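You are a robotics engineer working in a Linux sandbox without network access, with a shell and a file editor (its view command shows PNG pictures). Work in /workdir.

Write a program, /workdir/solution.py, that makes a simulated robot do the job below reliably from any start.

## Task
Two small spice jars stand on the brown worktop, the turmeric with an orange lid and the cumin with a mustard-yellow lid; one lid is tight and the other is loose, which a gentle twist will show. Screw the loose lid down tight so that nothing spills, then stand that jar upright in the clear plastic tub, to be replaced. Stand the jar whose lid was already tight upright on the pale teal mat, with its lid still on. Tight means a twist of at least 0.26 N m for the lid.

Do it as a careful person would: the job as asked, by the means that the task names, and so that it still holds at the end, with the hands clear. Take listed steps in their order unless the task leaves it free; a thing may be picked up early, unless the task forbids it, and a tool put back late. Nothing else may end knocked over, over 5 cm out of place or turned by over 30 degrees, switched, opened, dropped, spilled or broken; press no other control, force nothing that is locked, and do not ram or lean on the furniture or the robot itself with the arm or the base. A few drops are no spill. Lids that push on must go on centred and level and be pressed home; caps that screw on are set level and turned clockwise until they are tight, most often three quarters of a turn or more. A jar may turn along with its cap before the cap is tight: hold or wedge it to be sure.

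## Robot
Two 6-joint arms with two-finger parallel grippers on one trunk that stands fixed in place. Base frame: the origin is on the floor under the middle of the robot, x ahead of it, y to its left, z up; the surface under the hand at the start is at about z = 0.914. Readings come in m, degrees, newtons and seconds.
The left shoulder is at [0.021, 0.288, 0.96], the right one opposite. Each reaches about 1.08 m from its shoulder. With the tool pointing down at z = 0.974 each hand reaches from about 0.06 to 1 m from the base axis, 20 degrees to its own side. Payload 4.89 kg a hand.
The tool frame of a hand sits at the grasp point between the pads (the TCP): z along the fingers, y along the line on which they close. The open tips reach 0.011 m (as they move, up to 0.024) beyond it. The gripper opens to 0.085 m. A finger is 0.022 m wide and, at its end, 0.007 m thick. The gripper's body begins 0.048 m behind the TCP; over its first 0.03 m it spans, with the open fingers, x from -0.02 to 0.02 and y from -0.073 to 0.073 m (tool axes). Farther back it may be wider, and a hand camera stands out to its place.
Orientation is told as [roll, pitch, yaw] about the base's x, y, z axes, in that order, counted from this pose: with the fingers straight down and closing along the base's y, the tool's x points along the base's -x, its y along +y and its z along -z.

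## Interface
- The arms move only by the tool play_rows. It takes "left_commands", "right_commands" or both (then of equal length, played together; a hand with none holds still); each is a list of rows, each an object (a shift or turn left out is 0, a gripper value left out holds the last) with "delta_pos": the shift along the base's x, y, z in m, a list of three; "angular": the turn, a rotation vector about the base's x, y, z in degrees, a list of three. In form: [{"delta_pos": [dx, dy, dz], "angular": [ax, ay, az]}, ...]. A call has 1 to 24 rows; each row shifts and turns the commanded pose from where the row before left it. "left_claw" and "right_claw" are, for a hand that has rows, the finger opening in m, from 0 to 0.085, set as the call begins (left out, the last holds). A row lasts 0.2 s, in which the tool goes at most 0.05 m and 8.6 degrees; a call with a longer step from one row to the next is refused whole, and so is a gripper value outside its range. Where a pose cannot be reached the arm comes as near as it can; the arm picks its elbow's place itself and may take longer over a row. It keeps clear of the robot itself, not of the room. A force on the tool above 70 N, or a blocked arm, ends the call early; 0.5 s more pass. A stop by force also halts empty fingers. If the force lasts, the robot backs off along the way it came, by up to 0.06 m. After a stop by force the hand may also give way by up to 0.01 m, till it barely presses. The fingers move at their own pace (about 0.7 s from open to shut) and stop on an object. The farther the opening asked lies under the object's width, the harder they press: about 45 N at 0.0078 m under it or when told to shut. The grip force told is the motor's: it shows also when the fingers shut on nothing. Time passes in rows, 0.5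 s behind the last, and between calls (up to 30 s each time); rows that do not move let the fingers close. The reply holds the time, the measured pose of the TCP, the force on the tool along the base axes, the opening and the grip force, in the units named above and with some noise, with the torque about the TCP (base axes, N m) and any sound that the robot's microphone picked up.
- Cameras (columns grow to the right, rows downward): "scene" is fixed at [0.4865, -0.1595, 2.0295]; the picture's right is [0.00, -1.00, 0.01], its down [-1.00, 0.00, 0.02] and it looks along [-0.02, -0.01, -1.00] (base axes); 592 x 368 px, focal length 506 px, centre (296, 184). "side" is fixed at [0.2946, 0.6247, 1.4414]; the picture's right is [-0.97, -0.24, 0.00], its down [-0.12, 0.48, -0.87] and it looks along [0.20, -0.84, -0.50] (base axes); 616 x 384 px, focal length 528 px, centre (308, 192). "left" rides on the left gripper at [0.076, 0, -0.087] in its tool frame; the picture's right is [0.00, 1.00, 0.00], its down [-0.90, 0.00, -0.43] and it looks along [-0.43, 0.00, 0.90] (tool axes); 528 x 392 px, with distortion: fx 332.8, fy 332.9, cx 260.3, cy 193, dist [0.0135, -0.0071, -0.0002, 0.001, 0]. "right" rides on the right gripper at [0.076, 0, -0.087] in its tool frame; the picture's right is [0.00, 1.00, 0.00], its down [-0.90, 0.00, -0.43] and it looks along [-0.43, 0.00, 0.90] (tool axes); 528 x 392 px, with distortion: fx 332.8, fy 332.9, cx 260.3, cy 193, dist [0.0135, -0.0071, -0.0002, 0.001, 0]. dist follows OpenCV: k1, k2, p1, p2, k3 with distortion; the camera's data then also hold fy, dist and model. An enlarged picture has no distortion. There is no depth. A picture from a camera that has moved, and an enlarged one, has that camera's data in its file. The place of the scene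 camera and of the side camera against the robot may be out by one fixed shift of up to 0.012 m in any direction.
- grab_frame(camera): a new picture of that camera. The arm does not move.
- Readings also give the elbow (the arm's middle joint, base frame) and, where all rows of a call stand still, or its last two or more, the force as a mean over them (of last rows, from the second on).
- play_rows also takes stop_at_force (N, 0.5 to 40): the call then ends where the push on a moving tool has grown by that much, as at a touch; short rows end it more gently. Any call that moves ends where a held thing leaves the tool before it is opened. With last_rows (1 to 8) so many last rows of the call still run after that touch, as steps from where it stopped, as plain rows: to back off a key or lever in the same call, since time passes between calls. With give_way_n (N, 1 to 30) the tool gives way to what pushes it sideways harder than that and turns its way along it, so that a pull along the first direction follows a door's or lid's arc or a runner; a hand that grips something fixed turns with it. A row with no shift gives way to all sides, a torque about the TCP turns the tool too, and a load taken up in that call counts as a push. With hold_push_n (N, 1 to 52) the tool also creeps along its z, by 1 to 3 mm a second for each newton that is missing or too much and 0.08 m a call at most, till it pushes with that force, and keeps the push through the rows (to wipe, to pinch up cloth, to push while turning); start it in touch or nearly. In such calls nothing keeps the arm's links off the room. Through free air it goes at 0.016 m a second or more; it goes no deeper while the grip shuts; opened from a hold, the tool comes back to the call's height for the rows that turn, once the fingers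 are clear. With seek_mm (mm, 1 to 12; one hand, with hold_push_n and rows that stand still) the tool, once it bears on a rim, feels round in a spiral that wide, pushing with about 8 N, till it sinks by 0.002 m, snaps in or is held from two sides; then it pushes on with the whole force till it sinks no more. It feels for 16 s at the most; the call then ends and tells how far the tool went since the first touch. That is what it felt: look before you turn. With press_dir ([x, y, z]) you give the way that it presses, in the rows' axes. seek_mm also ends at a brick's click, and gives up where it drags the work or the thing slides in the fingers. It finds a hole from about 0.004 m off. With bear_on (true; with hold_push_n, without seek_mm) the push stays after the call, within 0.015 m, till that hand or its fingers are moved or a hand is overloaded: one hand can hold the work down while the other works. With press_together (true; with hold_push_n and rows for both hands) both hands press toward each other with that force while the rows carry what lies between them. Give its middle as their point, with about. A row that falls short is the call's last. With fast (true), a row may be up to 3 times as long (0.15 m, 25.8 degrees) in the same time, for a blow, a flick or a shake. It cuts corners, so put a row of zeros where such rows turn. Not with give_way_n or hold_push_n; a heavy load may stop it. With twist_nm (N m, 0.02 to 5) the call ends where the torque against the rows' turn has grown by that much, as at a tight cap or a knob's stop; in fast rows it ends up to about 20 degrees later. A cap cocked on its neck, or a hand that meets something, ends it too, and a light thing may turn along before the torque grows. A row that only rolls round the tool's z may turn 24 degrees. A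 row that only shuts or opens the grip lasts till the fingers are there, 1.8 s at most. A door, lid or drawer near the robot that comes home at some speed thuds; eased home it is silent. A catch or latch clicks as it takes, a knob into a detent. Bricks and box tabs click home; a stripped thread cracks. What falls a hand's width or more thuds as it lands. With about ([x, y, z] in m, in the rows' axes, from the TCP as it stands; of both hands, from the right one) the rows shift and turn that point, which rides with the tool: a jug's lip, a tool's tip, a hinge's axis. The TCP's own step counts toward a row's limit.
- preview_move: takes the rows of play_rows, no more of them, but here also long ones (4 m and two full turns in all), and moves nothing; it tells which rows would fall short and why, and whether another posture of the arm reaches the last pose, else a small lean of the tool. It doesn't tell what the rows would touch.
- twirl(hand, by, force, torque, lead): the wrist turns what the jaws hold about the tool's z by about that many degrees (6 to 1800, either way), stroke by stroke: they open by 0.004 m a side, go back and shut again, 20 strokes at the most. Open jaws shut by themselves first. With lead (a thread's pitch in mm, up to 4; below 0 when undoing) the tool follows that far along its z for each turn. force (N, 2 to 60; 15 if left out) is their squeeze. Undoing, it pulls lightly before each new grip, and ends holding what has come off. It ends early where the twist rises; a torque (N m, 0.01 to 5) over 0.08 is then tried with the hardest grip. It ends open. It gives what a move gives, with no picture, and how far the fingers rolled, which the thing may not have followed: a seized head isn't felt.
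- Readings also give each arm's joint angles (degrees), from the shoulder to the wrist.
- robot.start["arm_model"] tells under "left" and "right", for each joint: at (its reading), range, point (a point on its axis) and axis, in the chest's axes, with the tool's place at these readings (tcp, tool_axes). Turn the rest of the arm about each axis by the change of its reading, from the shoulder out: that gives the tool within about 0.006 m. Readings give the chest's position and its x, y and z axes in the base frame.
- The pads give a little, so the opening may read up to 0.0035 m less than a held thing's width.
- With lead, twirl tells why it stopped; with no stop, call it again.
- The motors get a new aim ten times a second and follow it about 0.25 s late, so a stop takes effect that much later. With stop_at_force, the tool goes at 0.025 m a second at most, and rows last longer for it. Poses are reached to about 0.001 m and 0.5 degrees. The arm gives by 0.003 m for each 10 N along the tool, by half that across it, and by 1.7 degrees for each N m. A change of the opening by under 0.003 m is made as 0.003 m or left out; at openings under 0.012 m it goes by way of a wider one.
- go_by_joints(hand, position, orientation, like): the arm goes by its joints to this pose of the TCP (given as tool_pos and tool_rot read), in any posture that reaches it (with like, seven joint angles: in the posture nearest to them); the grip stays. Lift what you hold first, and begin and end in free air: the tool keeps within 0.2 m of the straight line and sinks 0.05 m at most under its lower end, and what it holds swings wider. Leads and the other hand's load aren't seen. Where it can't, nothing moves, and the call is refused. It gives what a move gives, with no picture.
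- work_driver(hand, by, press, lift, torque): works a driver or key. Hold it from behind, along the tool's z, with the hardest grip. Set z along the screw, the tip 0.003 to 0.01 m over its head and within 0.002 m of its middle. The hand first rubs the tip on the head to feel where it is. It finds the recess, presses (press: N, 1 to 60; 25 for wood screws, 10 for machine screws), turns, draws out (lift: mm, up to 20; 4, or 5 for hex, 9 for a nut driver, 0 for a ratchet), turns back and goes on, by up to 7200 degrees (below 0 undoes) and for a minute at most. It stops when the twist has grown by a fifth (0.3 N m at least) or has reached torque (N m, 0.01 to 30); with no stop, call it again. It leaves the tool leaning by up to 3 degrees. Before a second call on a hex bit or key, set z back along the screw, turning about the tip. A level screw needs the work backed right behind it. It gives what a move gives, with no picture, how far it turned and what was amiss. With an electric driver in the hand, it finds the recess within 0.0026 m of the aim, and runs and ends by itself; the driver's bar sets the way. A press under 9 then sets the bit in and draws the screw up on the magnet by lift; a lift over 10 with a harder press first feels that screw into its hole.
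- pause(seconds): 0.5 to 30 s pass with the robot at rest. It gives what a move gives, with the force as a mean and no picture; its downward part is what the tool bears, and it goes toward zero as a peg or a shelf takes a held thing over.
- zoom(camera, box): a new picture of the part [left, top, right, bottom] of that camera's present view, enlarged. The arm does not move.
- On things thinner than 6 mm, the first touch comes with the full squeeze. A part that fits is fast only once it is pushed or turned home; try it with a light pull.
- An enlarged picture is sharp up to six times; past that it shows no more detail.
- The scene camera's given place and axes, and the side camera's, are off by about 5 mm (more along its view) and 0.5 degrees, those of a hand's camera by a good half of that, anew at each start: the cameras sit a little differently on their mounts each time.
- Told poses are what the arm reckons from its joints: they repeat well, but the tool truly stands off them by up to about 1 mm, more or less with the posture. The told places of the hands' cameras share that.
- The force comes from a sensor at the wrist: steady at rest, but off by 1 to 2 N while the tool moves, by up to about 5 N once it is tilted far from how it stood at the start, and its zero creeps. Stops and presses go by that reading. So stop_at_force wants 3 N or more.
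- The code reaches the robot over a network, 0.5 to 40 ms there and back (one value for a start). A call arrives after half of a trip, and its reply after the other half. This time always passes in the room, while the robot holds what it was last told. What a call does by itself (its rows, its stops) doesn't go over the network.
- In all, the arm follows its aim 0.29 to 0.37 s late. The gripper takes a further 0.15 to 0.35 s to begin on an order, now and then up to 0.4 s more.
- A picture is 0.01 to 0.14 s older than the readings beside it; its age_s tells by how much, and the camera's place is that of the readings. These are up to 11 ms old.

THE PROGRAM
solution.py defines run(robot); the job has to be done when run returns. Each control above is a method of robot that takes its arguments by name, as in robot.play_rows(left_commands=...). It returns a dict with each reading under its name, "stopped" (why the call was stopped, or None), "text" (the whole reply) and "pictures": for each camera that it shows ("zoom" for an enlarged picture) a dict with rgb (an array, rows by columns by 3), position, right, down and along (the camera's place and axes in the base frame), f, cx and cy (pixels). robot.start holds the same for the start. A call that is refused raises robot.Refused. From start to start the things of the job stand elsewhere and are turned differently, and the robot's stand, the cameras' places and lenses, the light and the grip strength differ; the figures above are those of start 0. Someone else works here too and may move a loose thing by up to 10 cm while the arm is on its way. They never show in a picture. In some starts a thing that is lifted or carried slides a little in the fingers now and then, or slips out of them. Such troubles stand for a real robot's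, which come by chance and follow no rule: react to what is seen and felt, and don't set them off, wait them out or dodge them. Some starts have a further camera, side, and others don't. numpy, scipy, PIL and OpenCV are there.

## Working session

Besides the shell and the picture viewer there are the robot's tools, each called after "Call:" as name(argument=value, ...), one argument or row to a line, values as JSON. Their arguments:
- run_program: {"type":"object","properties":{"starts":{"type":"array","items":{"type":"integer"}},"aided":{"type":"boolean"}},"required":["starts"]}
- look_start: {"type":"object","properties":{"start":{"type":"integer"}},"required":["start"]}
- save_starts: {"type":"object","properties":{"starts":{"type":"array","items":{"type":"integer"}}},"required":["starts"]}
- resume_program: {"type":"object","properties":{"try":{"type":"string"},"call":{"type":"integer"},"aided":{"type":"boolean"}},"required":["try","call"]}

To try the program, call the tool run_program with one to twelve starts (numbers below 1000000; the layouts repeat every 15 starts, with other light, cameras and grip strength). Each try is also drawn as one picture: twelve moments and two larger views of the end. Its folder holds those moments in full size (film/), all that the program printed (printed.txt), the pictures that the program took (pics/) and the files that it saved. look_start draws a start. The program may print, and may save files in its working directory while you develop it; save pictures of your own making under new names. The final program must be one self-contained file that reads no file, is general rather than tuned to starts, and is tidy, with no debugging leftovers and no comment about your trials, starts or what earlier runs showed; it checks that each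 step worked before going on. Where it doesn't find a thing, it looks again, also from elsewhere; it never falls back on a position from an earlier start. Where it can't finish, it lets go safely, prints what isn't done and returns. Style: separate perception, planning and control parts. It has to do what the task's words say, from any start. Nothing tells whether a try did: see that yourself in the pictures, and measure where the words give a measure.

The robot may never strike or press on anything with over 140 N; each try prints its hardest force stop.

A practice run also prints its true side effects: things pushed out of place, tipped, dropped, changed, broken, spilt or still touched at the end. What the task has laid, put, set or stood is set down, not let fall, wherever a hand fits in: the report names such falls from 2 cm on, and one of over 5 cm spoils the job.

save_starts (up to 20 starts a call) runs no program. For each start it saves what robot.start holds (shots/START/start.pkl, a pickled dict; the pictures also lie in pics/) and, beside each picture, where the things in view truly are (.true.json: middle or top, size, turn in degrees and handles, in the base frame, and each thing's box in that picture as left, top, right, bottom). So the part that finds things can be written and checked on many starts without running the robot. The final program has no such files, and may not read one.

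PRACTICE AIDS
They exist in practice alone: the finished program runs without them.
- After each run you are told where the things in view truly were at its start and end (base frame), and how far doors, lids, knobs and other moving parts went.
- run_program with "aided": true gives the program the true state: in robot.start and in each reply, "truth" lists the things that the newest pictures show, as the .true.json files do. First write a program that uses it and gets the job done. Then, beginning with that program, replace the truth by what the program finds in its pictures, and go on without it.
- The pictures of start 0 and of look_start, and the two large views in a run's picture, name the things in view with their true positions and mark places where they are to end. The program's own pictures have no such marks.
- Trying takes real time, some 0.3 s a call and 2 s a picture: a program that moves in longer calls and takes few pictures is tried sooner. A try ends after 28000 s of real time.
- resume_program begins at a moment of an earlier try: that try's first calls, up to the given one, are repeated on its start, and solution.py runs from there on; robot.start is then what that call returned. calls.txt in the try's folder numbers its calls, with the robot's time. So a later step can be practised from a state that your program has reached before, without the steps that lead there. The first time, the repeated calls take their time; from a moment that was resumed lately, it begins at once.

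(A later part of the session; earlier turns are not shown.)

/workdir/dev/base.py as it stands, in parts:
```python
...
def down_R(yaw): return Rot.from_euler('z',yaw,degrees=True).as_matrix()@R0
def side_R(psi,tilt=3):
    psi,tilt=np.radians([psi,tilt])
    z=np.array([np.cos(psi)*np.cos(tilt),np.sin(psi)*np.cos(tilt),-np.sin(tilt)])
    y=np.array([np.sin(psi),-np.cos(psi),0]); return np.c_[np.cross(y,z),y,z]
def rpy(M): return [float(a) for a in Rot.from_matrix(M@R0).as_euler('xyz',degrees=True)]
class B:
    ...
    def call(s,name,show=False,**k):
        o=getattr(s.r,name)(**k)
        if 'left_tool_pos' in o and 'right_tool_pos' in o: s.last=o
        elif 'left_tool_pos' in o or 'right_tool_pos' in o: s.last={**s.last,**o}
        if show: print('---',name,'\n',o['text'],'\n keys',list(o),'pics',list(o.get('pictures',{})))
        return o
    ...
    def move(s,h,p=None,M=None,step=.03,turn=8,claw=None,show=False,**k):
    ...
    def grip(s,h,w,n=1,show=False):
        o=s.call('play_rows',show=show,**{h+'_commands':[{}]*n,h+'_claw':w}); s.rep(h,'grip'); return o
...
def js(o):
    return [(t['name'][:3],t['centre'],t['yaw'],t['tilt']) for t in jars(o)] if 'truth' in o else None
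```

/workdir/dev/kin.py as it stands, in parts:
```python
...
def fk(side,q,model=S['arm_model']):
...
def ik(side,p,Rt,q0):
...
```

```bash
cd /workdir; cut -c1-260 runs/004_start0/printed.txt | sed "s/0.458, -0.05, //g"
```

```text
move right t 36.3 [0.4576, -0.0499, 1.0209] [-0.1, 0.2, -0.3] F [0.8, 0.5, -0.4] T [-0.07, 0.12, 0.0] w 0.0552 0.1 stop None
move right t 39.6 [0.4575, -0.0499, 1.0208] [0.2, 0.0, 100.3] F [0.2, 0.7, -0.2] T [-0.09, 0.04, 0.0] w 0.0552 0.0 stop None
grip right t 41.8 [0.4575, -0.0498, 1.0213] [0.0, 0.0, 100.3] F [2.9, 1.1, -0.2] T [-0.08, -0.04, 0.0] w 0.0389 44.3 stop None
41.8 yaw 100.3 z 1.0213 F [2.9, 1.1, -0.2] T [-0.08, -0.04, 0.0] LT 0.34 [('spi', [0.964], 83.0, 0), ('lid', [0.457, -0.05, 1.012], 82.0, 0)] None []
43.0 yaw 90.4 z 1.0212 F [1.3, 1.1, 0.4] T [-0.12, -0.01, -0.01] LT 0.36 [('spi', [0.964], 83.0, 0), ('lid', [0.457, -0.05, 1.012], 72.0, 0)] None []
44.1 yaw 80.3 z 1.0209 F [2.6, 1.1, -0.2] T [-0.13, -0.11, 0.03] LT 0.29 [('spi', [0.964], 83.0, 0), ('lid', [1.011], 62.0, 0)] None []
45.3 yaw 70.4 z 1.0209 F [3.8, 1.3, -0.4] T [-0.16, -0.15, 0.03] LT 0.3 [('spi', [0.964], 83.0, 0), ('lid', [1.011], 52.0, 0)] None []
46.5 yaw 60.5 z 1.0208 F [2.8, 0.9, -0.3] T [-0.09, -0.17, 0.03] LT 0.34 [('spi', [0.964], 83.0, 0), ('lid', [1.011], 42.0, 0)] None []
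47.6 yaw 50.3 z 1.0206 F [1.0, 0.5, 1.4] T [-0.2, -0.12, 0.03] LT 0.29 [('spi', [0.964], 83.0, 0), ('lid', [1.011], 32.0, 0)] None []
48.7 yaw 40.5 z 1.0205 F [3.0, 1.2, -0.4] T [-0.15, -0.05, 0.0] LT 0.33 [('spi', [0.964], 83.0, 0), ('lid', [1.011], 22.0, 0)] None []
49.8 yaw 30.5 z 1.0204 F [3.5, 1.1, 0.4] T [-0.15, -0.06, 0.01] LT 0.35 [('spi', [0.964], 83.0, 0), ('lid', [1.011], 12.0, 0)] None []
51.0 yaw 20.5 z 1.0204 F [2.1, 0.7, -0.3] T [-0.13, 0.05, 0.04] LT 0.32 [('spi', [0.964], 83.0, 0), ('lid', [1.011], 2.0, 0)] None []
52.1 yaw 10.4 z 1.0203 F [3.0, 0.8, -0.8] T [-0.11, -0.11, 0.04] LT 0.31 [('spi', [0.964], 83.0, 0), ('lid', [0.457, -0.05, 1.011], -8.0, 0)] None []
53.2 yaw 0.4 z 1.0202 F [3.1, 0.9, -0.3] T [-0.11, -0.09, 0.03] LT 0.31 [('spi', [0.964], 83.0, 0), ('lid', [0.457, -0.05, 1.011], -18.0, 0)] None []
54.4 yaw -9.6 z 1.0204 F [4.1, 0.8, -0.5] T [-0.09, 0.0, 0.05] LT 0.31 [('spi', [0.964], 83.0, 0), ('lid', [0.457, -0.05, 1.011], -28.0, 0)] None []
55.5 yaw -19.5 z 1.0204 F [3.0, 0.2, -0.2] T [-0.01, -0.09, 0.05] LT 0.29 [('spi', [0.964], 83.0, 0), ('lid', [0.457, -0.05, 1.011], -38.0, 0)] None []
56.6 yaw -29.5 z 1.0202 F [3.4, 0.6, 0.0] T [-0.06, -0.06, 0.04] LT 0.31 [('spi', [0.964], 83.0, 0), ('lid', [1.011], -48.0, 0)] None []
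57.7 yaw -39.4 z 1.0199 F [2.4, 0.7, -0.7] T [-0.05, 0.02, 0.04] LT 0.28 [('spi', [0.964], 83.0, 0), ('lid', [1.01], -58.0, 0)] None []
58.9 yaw -49.7 z 1.0202 F [3.5, 0.9, -0.6] T [-0.08, -0.08, 0.04] LT 0.31 [('spi', [0.965], 83.0, 0), ('lid', [0.457, -0.05, 1.011], -68.0, 0)] None []
60.0 yaw -59.6 z 1.0202 F [3.2, 1.1, 0.6] T [-0.1, -0.08, 0.04] LT 0.3 [('spi', [0.965], 83.0, 0), ('lid', [0.457, -0.05, 1.011], -78.0, 1)] None []
61.1 yaw -69.5 z 1.02 F [3.6, 1.2, -0.2] T [-0.11, -0.03, 0.04] LT 0.29 [('spi', [0.965], 83.0, 0), ('lid', [0.457, -0.05, 1.01], -88.0, 0)] None []
62.2 yaw -79.5 z 1.02 F [3.5, 0.8, -0.5] T [-0.07, -0.04, 0.04] LT 0.29 [('spi', [0.965], 83.0, 0), ('lid', [0.457, -0.05, 1.01], -98.0, 0)] None []
63.4 yaw -89.4 z 1.0199 F [3.9, 1.4, -0.1] T [-0.15, 0.01, 0.04] LT 0.31 [('spi', [0.965], 83.0, 0), ('lid', [0.457, -0.05, 1.01], -108.0, 0)] None []
64.5 yaw -99.5 z 1.0196 F [3.9, 1.1, -0.1] T [-0.14, -0.01, 0.04] LT 0.29 [('spi', [0.965], 83.0, 0), ('lid', [0.457, -0.05, 1.01], -118.0, 0)] None []
65.6 yaw -109.5 z 1.0195 F [3.4, 0.9, -0.2] T [-0.09, -0.09, 0.05] LT 0.32 [('spi', [0.965], 83.0, 0), ('lid', [1.01], -128.0, 0)] None []
66.8 yaw -119.7 z 1.0194 F [3.2, 0.7, 0.1] T [-0.09, -0.09, 0.03] LT 0.32 [('spi', [0.965], 83.0, 0), ('lid', [0.457, -0.05, 1.01], -138.0, 0)] None []
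grip right t 68.1 [0.4574, -0.0493, 1.0205] [-0.1, -0.2, -119.7] F [-0.1, 1.1, -0.3] T [-0.15, -0.01, 0.0] w 0.0557 0.1 stop None
move right t 71.8 [0.4574, -0.0497, 1.0198] [0.1, 0.0, 0.0] F [0.5, -0.1, 0.1] T [0.01, 0.08, 0.0] w 0.0557 0.0 stop None
move right t 75.1 [0.4574, -0.0496, 1.0197] [0.1, -0.1, 99.8] F [0.0, 1.1, -0.6] T [-0.17, 0.01, 0.01] w 0.0557 0.1 stop None
grip right t 77.4 [0.4576, -0.0495, 1.0202] [-0.2, 0.0, 99.8] F [2.9, 1.4, 2.1] T [-0.16, -0.05, 0.0] w 0.0389 43.9 stop None
77.4 yaw 99.8 z 1.0202 F [2.9, 1.4, 2.1] T [-0.16, -0.05, 0.0] LT 0.35 [('spi', [0.964], 83.0, 0), ('lid', [1.009], -138.0, 0)] None []
78.5 yaw 90.1 z 1.02 F [2.3, 1.2, 2.8] T [-0.14, -0.07, 0.03] LT 0.28 [('spi', [0.964], 83.0, 0), ('lid', [1.009], -148.0, 0)] None []
79.6 yaw 80.2 z 1.02 F [3.0, 0.6, 2.1] T [-0.08, -0.1, 0.03] LT 0.3 [('spi', [0.964], 83.0, 0), ('lid', [0.457, -0.05, 1.009], -157.0, 1)] None []
80.8 yaw 70.3 z 1.0198 F [3.2, 0.5, 2.3] T [-0.08, -0.1, 0.04] LT 0.3 [('spi', [0.964], 83.0, 0), ('lid', [0.457, -0.05, 1.009], -167.0, 0)] None []
81.9 yaw 60.2 z 1.0197 F [2.6, 0.8, 0.1] T [-0.09, -0.14, 0.12] LT 0.23 [('spi', [0.964], 83.0, 0), ('lid', [1.009], -177.0, 0)] None []
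83.1 yaw 52.7 z 1.0196 F [0.5, 0.3, 0.1] T [0.0, -0.07, -0.29] LT 0.65 [('spi', [0.964], 83.0, 0), ('lid', [0.457, -0.05, 1.009], 175.0, 0)] stopped in row 2 (right hand): the torque grew by the amount asked; the commanded pose is now the measure
--- play_rows 
 t: 84.7
left_tool_pos: [0.4566, -0.0495, 0.947]
left_tool_rot: [-0.3, 87.0, 159.1]
left_wrist_force: [-2.0, -2.1, -4.9]
left_mean force: [-1.98, -2.29, -4.81]
left_ft_torque: [-0.24, -0.73, 0.22]
left_width: 0.0412
left_grip_force: 44.1
left_joint angles: [47.5, 20.7, 0.0, 118.8, 46.1, -116.9, 1.5]
left_elbow: [0.156, 0.3049, 1.358]
right_tool_pos: [0.4574, -0.0494, 1.0196]
right_tool_rot: [-0.1, -0.2, 51.9]
right_wrist_force: [-0.3, 0.1, -0.4]
right_mean force: [-0.33, -0.07, -0.39]
right_ft_torque: [-0.05, -0.05, 0.09]
right_width: 0.0389
right_grip_force: 43.9
right_joint angles: [28.7, 7.1, 0.0, 100.8, 108.2, 90.0, -23.2]
right_elbow: [0.1033, -0.389, 1.382]
right joints allow a turn about the tool's z of: [190.0, -150.0]
chest position: [0.0002, 0.0001, 0.9602]
chest axes: [[1.0, 0.0, 0.0], [0.0, 1.0, 0.0], [0.0, 0.0, 1.0]] 
 keys ['stopped', 'text', 't', 'left_tool_pos', 'left_tool_rot', 'left_wrist_force', 'left_mean force', 'left_ft_torque', 'left_width', 'left_grip_force', 'left_joint angles', 'left_elbow', 'right_tool_pos', 'right_tool_rot', 'right_wrist_force', 'right_mean f
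84.7 yaw 51.9 z 1.0196 F [-0.3, 0.1, -0.4] T [-0.05, -0.05, 0.09] LT 0.22 [('spi', [0.457, -0.05, 0.964], 83.0, 0), ('lid', [0.457, -0.05, 1.009], 174.0, 0)] None []
86.2 yaw 50.6 z 1.0196 F [0.2, 0.3, 0.2] T [-0.09, 0.02, 0.3] LT 0.09 [('spi', [0.457, -0.05, 0.964], 82.0, 0), ('lid', [0.457, -0.05, 1.009], 173.0, 0)] None []
87.7 yaw 49.1 z 1.0196 F [0.1, 0.6, -0.1] T [-0.13, 0.0, 0.31] LT 0.04 [('spi', [0.457, -0.05, 0.964], 82.0, 0), ('lid', [0.457, -0.05, 1.009], 172.0, 0)] None []
89.2 yaw 47.7 z 1.0196 F [0.0, 0.0, 0.1] T [-0.03, -0.01, 0.35] LT 0.03 [('spi', [0.457, -0.05, 0.964], 82.0, 0), ('lid', [0.457, -0.05, 1.009], 170.0, 0)] None []
90.8 yaw 46.4 z 1.0196 F [0.2, 0.9, -0.2] T [-0.18, 0.02, 0.37] LT 0.01 [('spi', [0.457, -0.05, 0.964], 82.0, 0), ('lid', [0.457, -0.05, 1.009], 169.0, 0)] None []
92.3 yaw 44.9 z 1.0196 F [0.2, 0.7, 0.3] T [-0.14, 0.01, 0.4] LT -0.04 [('spi', [0.457, -0.05, 0.964], 82.0, 0), ('lid', [0.457, -0.05, 1.009], 167.0, 0)] None []
93.8 yaw 43.6 z 1.0196 F [0.7, 0.7, -0.4] T [-0.14, 0.08, 0.43] LT -0.07 [('spi', [0.457, -0.05, 0.964], 82.0, 0), ('lid', [0.457, -0.05, 1.009], 166.0, 0)] None []
95.3 yaw 42.0 z 1.0195 F [-0.1, 0.9, -0.7] T [-0.19, -0.01, 0.45] LT -0.12 [('spi', [0.457, -0.05, 0.964], 82.0, 0), ('lid', [0.457, -0.05, 1.009], 164.0, 0)] None []
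96.9 yaw 40.3 z 1.0195 F [0.6, 0.7, 0.3] T [-0.16, 0.08, 0.48] LT -0.12 [('spi', [0.457, -0.05, 0.964], 82.0, 0), ('lid', [0.457, -0.05, 1.009], 163.0, 0)] None []
98.4 yaw 39.1 z 1.0195 F [0.4, 0.3, 0.3] T [-0.11, 0.05, 0.48] LT -0.13 [('spi', [0.457, -0.05, 0.964], 82.0, 0), ('lid', [0.457, -0.05, 1.009], 162.0, 0)] None []
99.9 yaw 37.4 z 1.0195 F [-0.1, 0.1, -0.4] T [-0.06, -0.03, 0.49] LT -0.08 [('spi', [0.457, -0.05, 0.964], 82.0, 0), ('lid', [0.457, -0.05, 1.009], 160.0, 0)] None []
101.5 yaw 36.1 z 1.0195 F [0.5, 0.0, -0.8] T [-0.06, 0.06, 0.49] LT -0.12 [('spi', [0.457, -0.05, 0.964], 82.0, 0), ('lid', [0.457, -0.05, 1.009], 159.0, 0)] None []
103.0 yaw 34.5 z 1.0195 F [0.7, 0.2, -0.2] T [-0.1, 0.08, 0.54] LT -0.18 [('spi', [0.457, -0.05, 0.964], 82.0, 0), ('lid', [0.457, -0.05, 1.009], 157.0, 0)] None []
104.5 yaw 33.6 z 1.0195 F [1.0, 0.1, 0.1] T [-0.11, 0.16, 0.91] LT -0.52 [('spi', [0.457, -0.05, 0.964], 81.0, 0), ('lid', [0.457, -0.05, 1.009], 156.0, 0)] None []
106.0 yaw 32.5 z 1.0194 F [0.1, 0.5, 0.0] T [-0.16, 0.08, 1.13] LT -0.74 [('spi', [0.457, -0.05, 0.964], 80.0, 0), ('lid', [0.457, -0.05, 1.009], 155.0, 0)] None []
107.6 yaw 31.1 z 1.0194 F [0.5, 0.7, -0.2] T [-0.11, 0.05, 1.12] LT -0.78 [('spi', [0.457, -0.05, 0.964], 80.0, 0), ('lid', [0.457, -0.05, 1.009], 154.0, 0)] None []
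109.1 yaw 29.4 z 1.0193 F [0.4, 0.4, -0.2] T [-0.14, 0.0, 1.06] LT -0.69 [('spi', [0.457, -0.05, 0.964], 80.0, 0), ('lid', [0.457, -0.05, 1.009], 155.0, 0)] None []
110.6 yaw 28.2 z 1.0193 F [0.8, -0.1, 0.0] T [-0.04, 0.0, 1.09] LT -0.73 [('spi', [0.457, -0.05, 0.964], 80.0, 0), ('lid', [0.456, -0.05, 1.009], 155.0, 0)] None []
112.1 yaw 26.6 z 1.0193 F [0.5, 0.5, -0.3] T [-0.11, -0.03, 1.14] LT -0.75 [('spi', [0.457, -0.05, 0.964], 80.0, 0), ('lid', [0.456, -0.05, 1.009], 154.0, 0)] None []
113.7 yaw 25.0 z 1.0193 F [0.8, 0.2, -0.3] T [-0.07, 0.05, 1.16] LT -0.79 [('spi', [0.456, -0.05, 0.964], 79.0, 0), ('lid', [0.456, -0.05, 1.009], 154.0, 0)] None []
115.2 yaw 23.4 z 1.0193 F [0.4, 0.7, -0.4] T [-0.06, 0.11, 1.03] LT -0.68 [('spi', [0.456, -0.05, 0.964], 77.0, 0), ('lid', [0.456, -0.05, 1.009], 152.0, 0)] None []
116.7 yaw 21.9 z 1.0194 F [0.4, 0.3, -0.4] T [-0.02, 0.21, 1.0] LT -0.62 [('spi', [0.456, -0.05, 0.964], 76.0, 0), ('lid', [0.456, -0.049, 1.009], 151.0, 0)] None []
118.2 yaw 20.6 z 1.0193 F [-0.6, 0.9, -0.6] T [-0.04, 0.06, 0.96] LT -0.57 [('spi', [0.456, -0.05, 0.964], 75.0, 0), ('lid', [0.456, -0.05, 1.009], 149.0, 0)] None []
119.8 yaw 18.8 z 1.0193 F [-0.7, 0.8, -0.5] T [-0.04, 0.08, 0.9] LT -0.57 [('spi', [0.456, -0.05, 0.964], 73.0, 0), ('lid', [0.456, -0.05, 1.009], 148.0, 0)] None []
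121.3 yaw 17.2 z 1.0194 F [-2.0, 2.2, -0.5] T [-0.02, 0.12, 0.83] LT -0.46 [('spi', [0.456, -0.05, 0.964], 71.0, 0), ('lid', [0.456, -0.05, 1.009], 146.0, 0)] None []
122.8 yaw 15.5 z 1.0193 F [-0.1, 1.3, -0.2] T [-0.14, 0.07, 0.79] LT -0.45 [('spi', [0.456, -0.049, 0.964], 69.0, 0), ('lid', [0.456, -0.049, 1.009], 144.0, 0)] None []
124.4 yaw 14.2 z 1.0191 F [-0.6, 1.6, 0.1] T [-0.1, 0.04, 0.73] LT -0.33 [('spi', [0.456, -0.05, 0.964], 68.0, 0), ('lid', [0.456, -0.05, 1.009], 143.0, 0)] None []
125.9 yaw 12.3 z 1.0192 F [-0.7, 1.6, -0.1] T [-0.13, 0.09, 0.67] LT -0.31 [('spi', [0.456, -0.049, 0.964], 66.0, 0), ('lid', [0.456, -0.05, 1.009], 141.0, 0)] None []
127.4 yaw 10.9 z 1.0192 F [-1.1, 0.9, 0.0] T [-0.09, 0.03, 0.63] LT -0.27 [('spi', [0.456, -0.049, 0.964], 65.0, 0), ('lid', [0.456, -0.049, 1.009], 140.0, 0)] None []
128.9 yaw 9.2 z 1.0191 F [-0.8, 0.5, -0.3] T [-0.06, 0.04, 0.56] LT -0.22 [('spi', [0.456, -0.05, 0.964], 63.0, 0), ('lid', [0.456, -0.05, 1.009], 138.0, 0)] None []
130.5 yaw 7.6 z 1.0192 F [-0.4, 1.4, 0.1] T [-0.15, 0.14, 0.51] LT -0.12 [('spi', [0.456, -0.049, 0.964], 61.0, 0), ('lid', [0.456, -0.049, 1.009], 137.0, 0)] None []
132.0 yaw 5.8 z 1.0193 F [-1.4, 0.9, 0.4] T [-0.16, 0.1, 0.43] LT -0.09 [('spi', [0.456, -0.049, 0.964], 60.0, 0), ('lid', [0.456, -0.049, 1.009], 135.0, 0)] None []
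133.5 yaw 4.2 z 1.0194 F [-3.1, 1.4, 0.5] T [-0.15, 0.05, 0.28] LT 0.07 [('spi', [0.456, -0.049, 0.964], 58.0, 0), ('lid', [0.456, -0.049, 1.009], 133.0, 0)] None []
135.1 yaw 2.7 z 1.0193 F [0.0, 2.6, 0.2] T [-0.04, 0.08, 0.3] LT 0.09 [('spi', [0.456, -0.05, 0.964], 56.0, 0), ('lid', [0.456, -0.05, 1.009], 132.0, 0)] None []
136.6 yaw 1.4 z 1.0193 F [0.3, 1.4, 0.3] T [-0.14, -0.02, 0.42] LT -0.12 [('spi', [0.456, -0.049, 0.964], 55.0, 0), ('lid', [0.456, -0.05, 1.009], 131.0, 0)] None []
138.1 yaw 0.7 z 1.0193 F [0.0, 0.6, -0.2] T [-0.12, -0.04, 0.72] LT -0.4 [('spi', [0.456, -0.049, 0.964], 55.0, 0), ('lid', [0.456, -0.049, 1.009], 130.0, 0)] None []
139.6 yaw -0.7 z 1.0193 F [-0.4, 0.1, -0.2] T [-0.11, 0.04, 0.95] LT -0.63 [('spi', [0.456, -0.049, 0.964], 53.0, 0), ('lid', [0.456, -0.049, 1.009], 128.0, 0)] None []
141.2 yaw -1.8 z 1.0194 F [-1.5, -0.2, 0.1] T [-0.09, 0.05, 1.11] LT -0.82 [('spi', [0.456, -0.049, 0.964], 53.0, 0), ('lid', [0.456, -0.049, 1.009], 127.0, 0)] None []
142.7 yaw -3.4 z 1.0194 F [0.1, 0.1, -0.3] T [-0.13, 0.06, 1.15] LT -0.8 [('spi', [0.455, -0.049, 0.964], 52.0, 0), ('lid', [0.455, -0.049, 1.009], 127.0, 0)] None []
144.2 yaw -4.8 z 1.0193 F [0.3, -0.1, -0.3] T [-0.11, 0.07, 1.2] LT -0.84 [('spi', [0.455, -0.049, 0.964], 52.0, 0), ('lid', [0.455, -0.049, 1.009], 126.0, 0)] None []
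```

```bash
cd /workdir; python3 - <<'E'
import sys; sys.path.insert(0,'dev')
from kin import *
np.set_printoptions(precision=3,suppress=True,linewidth=150)
q0,_=ik('left',np.array([.33,.28,1.17]),down_R(0),[1,-23,0,106,83,90,1])
q1,_=ik('left',np.array([.32,.14,1.05]),side_R(-20,3),[48,-10,0,136,32,-118,2])
print(q0,q1)
for s in np.linspace(0,1,11):
    P,M,pts,_=fk('left',q0+(q1-q0)*s); print(P,M[:,2],'elbow',pts[3],'w1',pts[4])
E
cat dev/base.py > solution.py; cat >> solution.py <<'E'
DATA=[]
def run(robot):
    b=B(robot); b.rep=lambda h,tag='':None
    seen={}
    def note(o,tag):
        for t in o.get('truth',[]):
            if 'centre' in t and t['name'] not in('lid','spice jar'):
                if t['name'] in seen and np.abs(np.subtract(seen[t['name']]['centre'],t['centre'])).max()>.003: print('MOVED',t)
                seen[t['name']]=t
        l=b.last
        print(tag,l['t'],l['right_tool_pos'],'F',l['right_wrist_force'],'w',l['right_width'],l['right_grip_force'],[x for x in js(o) if x[0]=='spi'],(o['stopped'] or '')[:90],[x for x in o['text'].split('\n') if 'sound' in x or 'heard' in x])
    def look(tag,cams=('right',)):
        for c in cams:
            o=b.call('grab_frame',camera=c); DATA.append((tag,c,o['pictures'][c],o['truth'],{k:v for k,v in b.last.items() if k not in('pictures','truth','text')})); note(o,'look '+tag+' '+c)
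        return o
    def mv(tag,*a,**k):
        o=b.move('right',*a,**k); note(o,tag); return o
    def lids(o): return [np.array(t['centre']) for t in o['truth'] if t['name']=='lid' and t['size'][0]<.05]
    note(robot.start,'start')
    L=sorted(lids(robot.start),key=lambda c:-c[2])
    tub=lambda:np.array(seen['notions tub']['centre'])
    edge=tub()[0]-.078; psi=-20; M=side_R(psi)
    def near(o,J):
        c=lids(o); return min(c,key=lambda p:np.linalg.norm((p-J)[:2])) if c else J
    def pick(J,O,tag):
        d=O-J; yaw=0
        if np.linalg.norm(d[:2])<.12:
            a=(np.degrees(np.arctan2(d[1],d[0]))+90)%180-90; yaw=0 if abs(a)<40 else a-np.sign(a)*40
        mv('pre',[min(J[0]-.04,edge+.1),J[1],1.09],down_R(yaw),claw=.07); J=near(look(tag+'pre'),J)
        for k in range(3):
            mv('hover',[J[0],J[1],1.055]); J2=near(look(tag+'hover'),J)
            if np.linalg.norm((J2-J)[:2])<.004: break
            J=J2
        mv('down',[J[0],J[1],.985],step=.01,stop_at_force=6); look(tag+'down')
        note(b.grip('right',.03),'grip'); mv('lift',[J[0],J[1],1.0],step=.008); look(tag+'held',('right','left'))
        return J
    def put(p,z,tag):
        look(tag+'above',('right','left'))
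        mv('lower',[p[0],p[1],z-.012],step=.005,stop_at_force=4); note(b.grip('right',.07),'open')
    b.move('left',[.33,.28,1.17],step=.045)
    b.call('go_by_joints',hand='left',position=[.32,.14,1.05],orientation=rpy(M),like=[41,17,0,126,53,-111,0])
    look('tubmat')
    mv('survey',[.50,-.06,1.17]); o=look('survey',('scene','left','right'))
    L=[near(o,l) for l in L]
    J=pick(L[0],L[1],'A'); O=L[1]
    ys=tub()[1]+np.arange(.14,.34,.01)
    def sc(y):
        W=np.array([edge+.045,y]); seg=[W+(J[:2]-W)*s for s in np.linspace(0,.8,9)]
        return min(np.linalg.norm(W-O[:2])-.03,min(np.linalg.norm(s-O[:2]) for s in seg),.1)-.05*abs(y-J[1])
    W=np.array([edge+.045,max(ys,key=sc)])
    mv('carry',[W[0],W[1],1.0],down_R(psi),step=.02); put(W,.985,'W')
    mv('up',[W[0],W[1],1.055]); look('Wup',('right','left')); mv('up',[W[0],W[1],1.021]); look('Wlid')
    b.move('left',np.r_[W,.947]-M[:,2]*.09,M,step=.02); look('Wside',('left',))
    b.move('left',np.r_[W,.947],M,step=.01,stop_at_force=8); b.grip('left',.03); look('Wheld',('right','left'))
    for s in range(3):
        b.move('right',None,down_R(0),claw=.055); b.move('right',[W[0],W[1],1.021-s*.0015],down_R(100)); look('Wturned')
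        note(b.grip('right',.03),'griplid')
        o=b.call('play_rows',right_commands=[{'angular':[0,0,-9],'delta_pos':[0,0,-.003*9/360]}]*23,twist_nm=.15); note(o,'twist'); print(b.last['right_tool_rot'],b.last['right_ft_torque'])
        if o['stopped']:
            for i in range(12):
                b.call('play_rows',right_commands=[{'angular':[0,0,-2]},{},{}]); print(b.last['right_tool_rot'][2],b.last['right_ft_torque'][2],end=' | ')
                if b.last['right_ft_torque'][2]>.4: break
            if b.last['right_ft_torque'][2]>.4: break
        b.grip('right',.055)
    b.grip('right',.07); look('tight',('left',)); b.grip('left',.085); b.move('left',np.r_[W,.96]-M[:,2]*.1,M,step=.02); b.move('left',[.32,.14,1.05])
    mv('back',None,down_R(0))
    mv('down',[W[0],W[1],.985],step=.01,stop_at_force=6); note(b.grip('right',.03),'grip'); mv('lift',[W[0],W[1],1.0],step=.008)
    look('tubfar'); T=tub()
    mv('beside',[T[0],T[1]+.11,1.0],step=.02); look('tubbeside'); T=tub()
    mv('raise',[T[0],T[1]+.11,1.055],step=.02); look('tubraised'); T=tub()
    for k in range(2):
        mv('over',[T[0],T[1],1.055],step=.02); look('tubover')
        if np.linalg.norm(T-tub())<.004: break
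        T=tub()
    put(T,.989,'T'); mv('up',[T[0],T[1],1.06]); look('Tup'); mv('up',[T[0],T[1],1.15]); look('Tdone')
    mv('survey',[.50,-.06,1.17]); o=look('survey2',('left','right'))
    J=pick(near(o,O),np.array([9,9,1.]),'B')
    m=np.array(seen['drying mat']['centre']); G=np.array([m[0]-.21+.047,m[1]+.1075-.042])
    mv('front',[edge+.09,J[1],1.0],down_R(0),step=.02); mv('front',[edge+.09,T[1]+.12,1.0],step=.02); mv('raise',[edge+.09,T[1]+.12,1.115],step=.02); look('matraised')
    mv('over',[G[0],G[1],1.115],step=.02); look('matover'); mv('low',[G[0],G[1],1.02],step=.02)
    put(G,.991,'G'); mv('up',[G[0],G[1],1.06]); look('Gup'); mv('up',[G[0]-.02,G[1]+.04,1.17]); look('Gdone',('right','scene'))
    pickle.dump(DATA,open('data.pkl','wb'))
E
```

```text
[  1.27  -29.633   0.    107.468  77.832  89.996   1.274] [  38.458  -27.659    0.     144.004   23.177 -108.442    0.999]
[0.33 0.28 1.17] [-0. -0. -1.] elbow [-0.15   0.418  1.329] w1 [0.233 0.409 1.412]
[0.281 0.184 1.146] [-0.181 -0.325 -0.928] elbow [-0.149  0.431  1.33 ] w1 [0.238 0.397 1.387]
[0.232 0.102 1.153] [-0.34  -0.594 -0.729] elbow [-0.146  0.445  1.331] w1 [0.24  0.385 1.361]
[0.198 0.039 1.18 ] [-0.418 -0.791 -0.448] elbow [-0.143  0.458  1.332] w1 [0.24  0.373 1.336]
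[ 0.186 -0.004  1.214] [-0.381 -0.913 -0.147] elbow [-0.139  0.47   1.332] w1 [0.237 0.361 1.31 ]
[ 0.199 -0.027  1.239] [-0.226 -0.968  0.11 ] elbow [-0.134  0.483  1.333] w1 [0.232 0.35  1.285]
[ 0.229 -0.031  1.242] [ 0.019 -0.962  0.272] elbow [-0.128  0.495  1.334] w1 [0.224 0.341 1.259]
[ 0.268 -0.017  1.22 ] [ 0.306 -0.898  0.316] elbow [-0.122  0.506  1.334] w1 [0.215 0.332 1.234]
[0.302 0.016 1.174] [ 0.583 -0.774  0.249] elbow [-0.115  0.517  1.335] w1 [0.203 0.326 1.21 ]
[0.321 0.069 1.112] [ 0.803 -0.587  0.107] elbow [-0.107  0.527  1.336] w1 [0.19  0.321 1.186]
[0.32 0.14 1.05] [ 0.938 -0.342 -0.052] elbow [-0.099  0.537  1.336] w1 [0.176 0.319 1.162]
```

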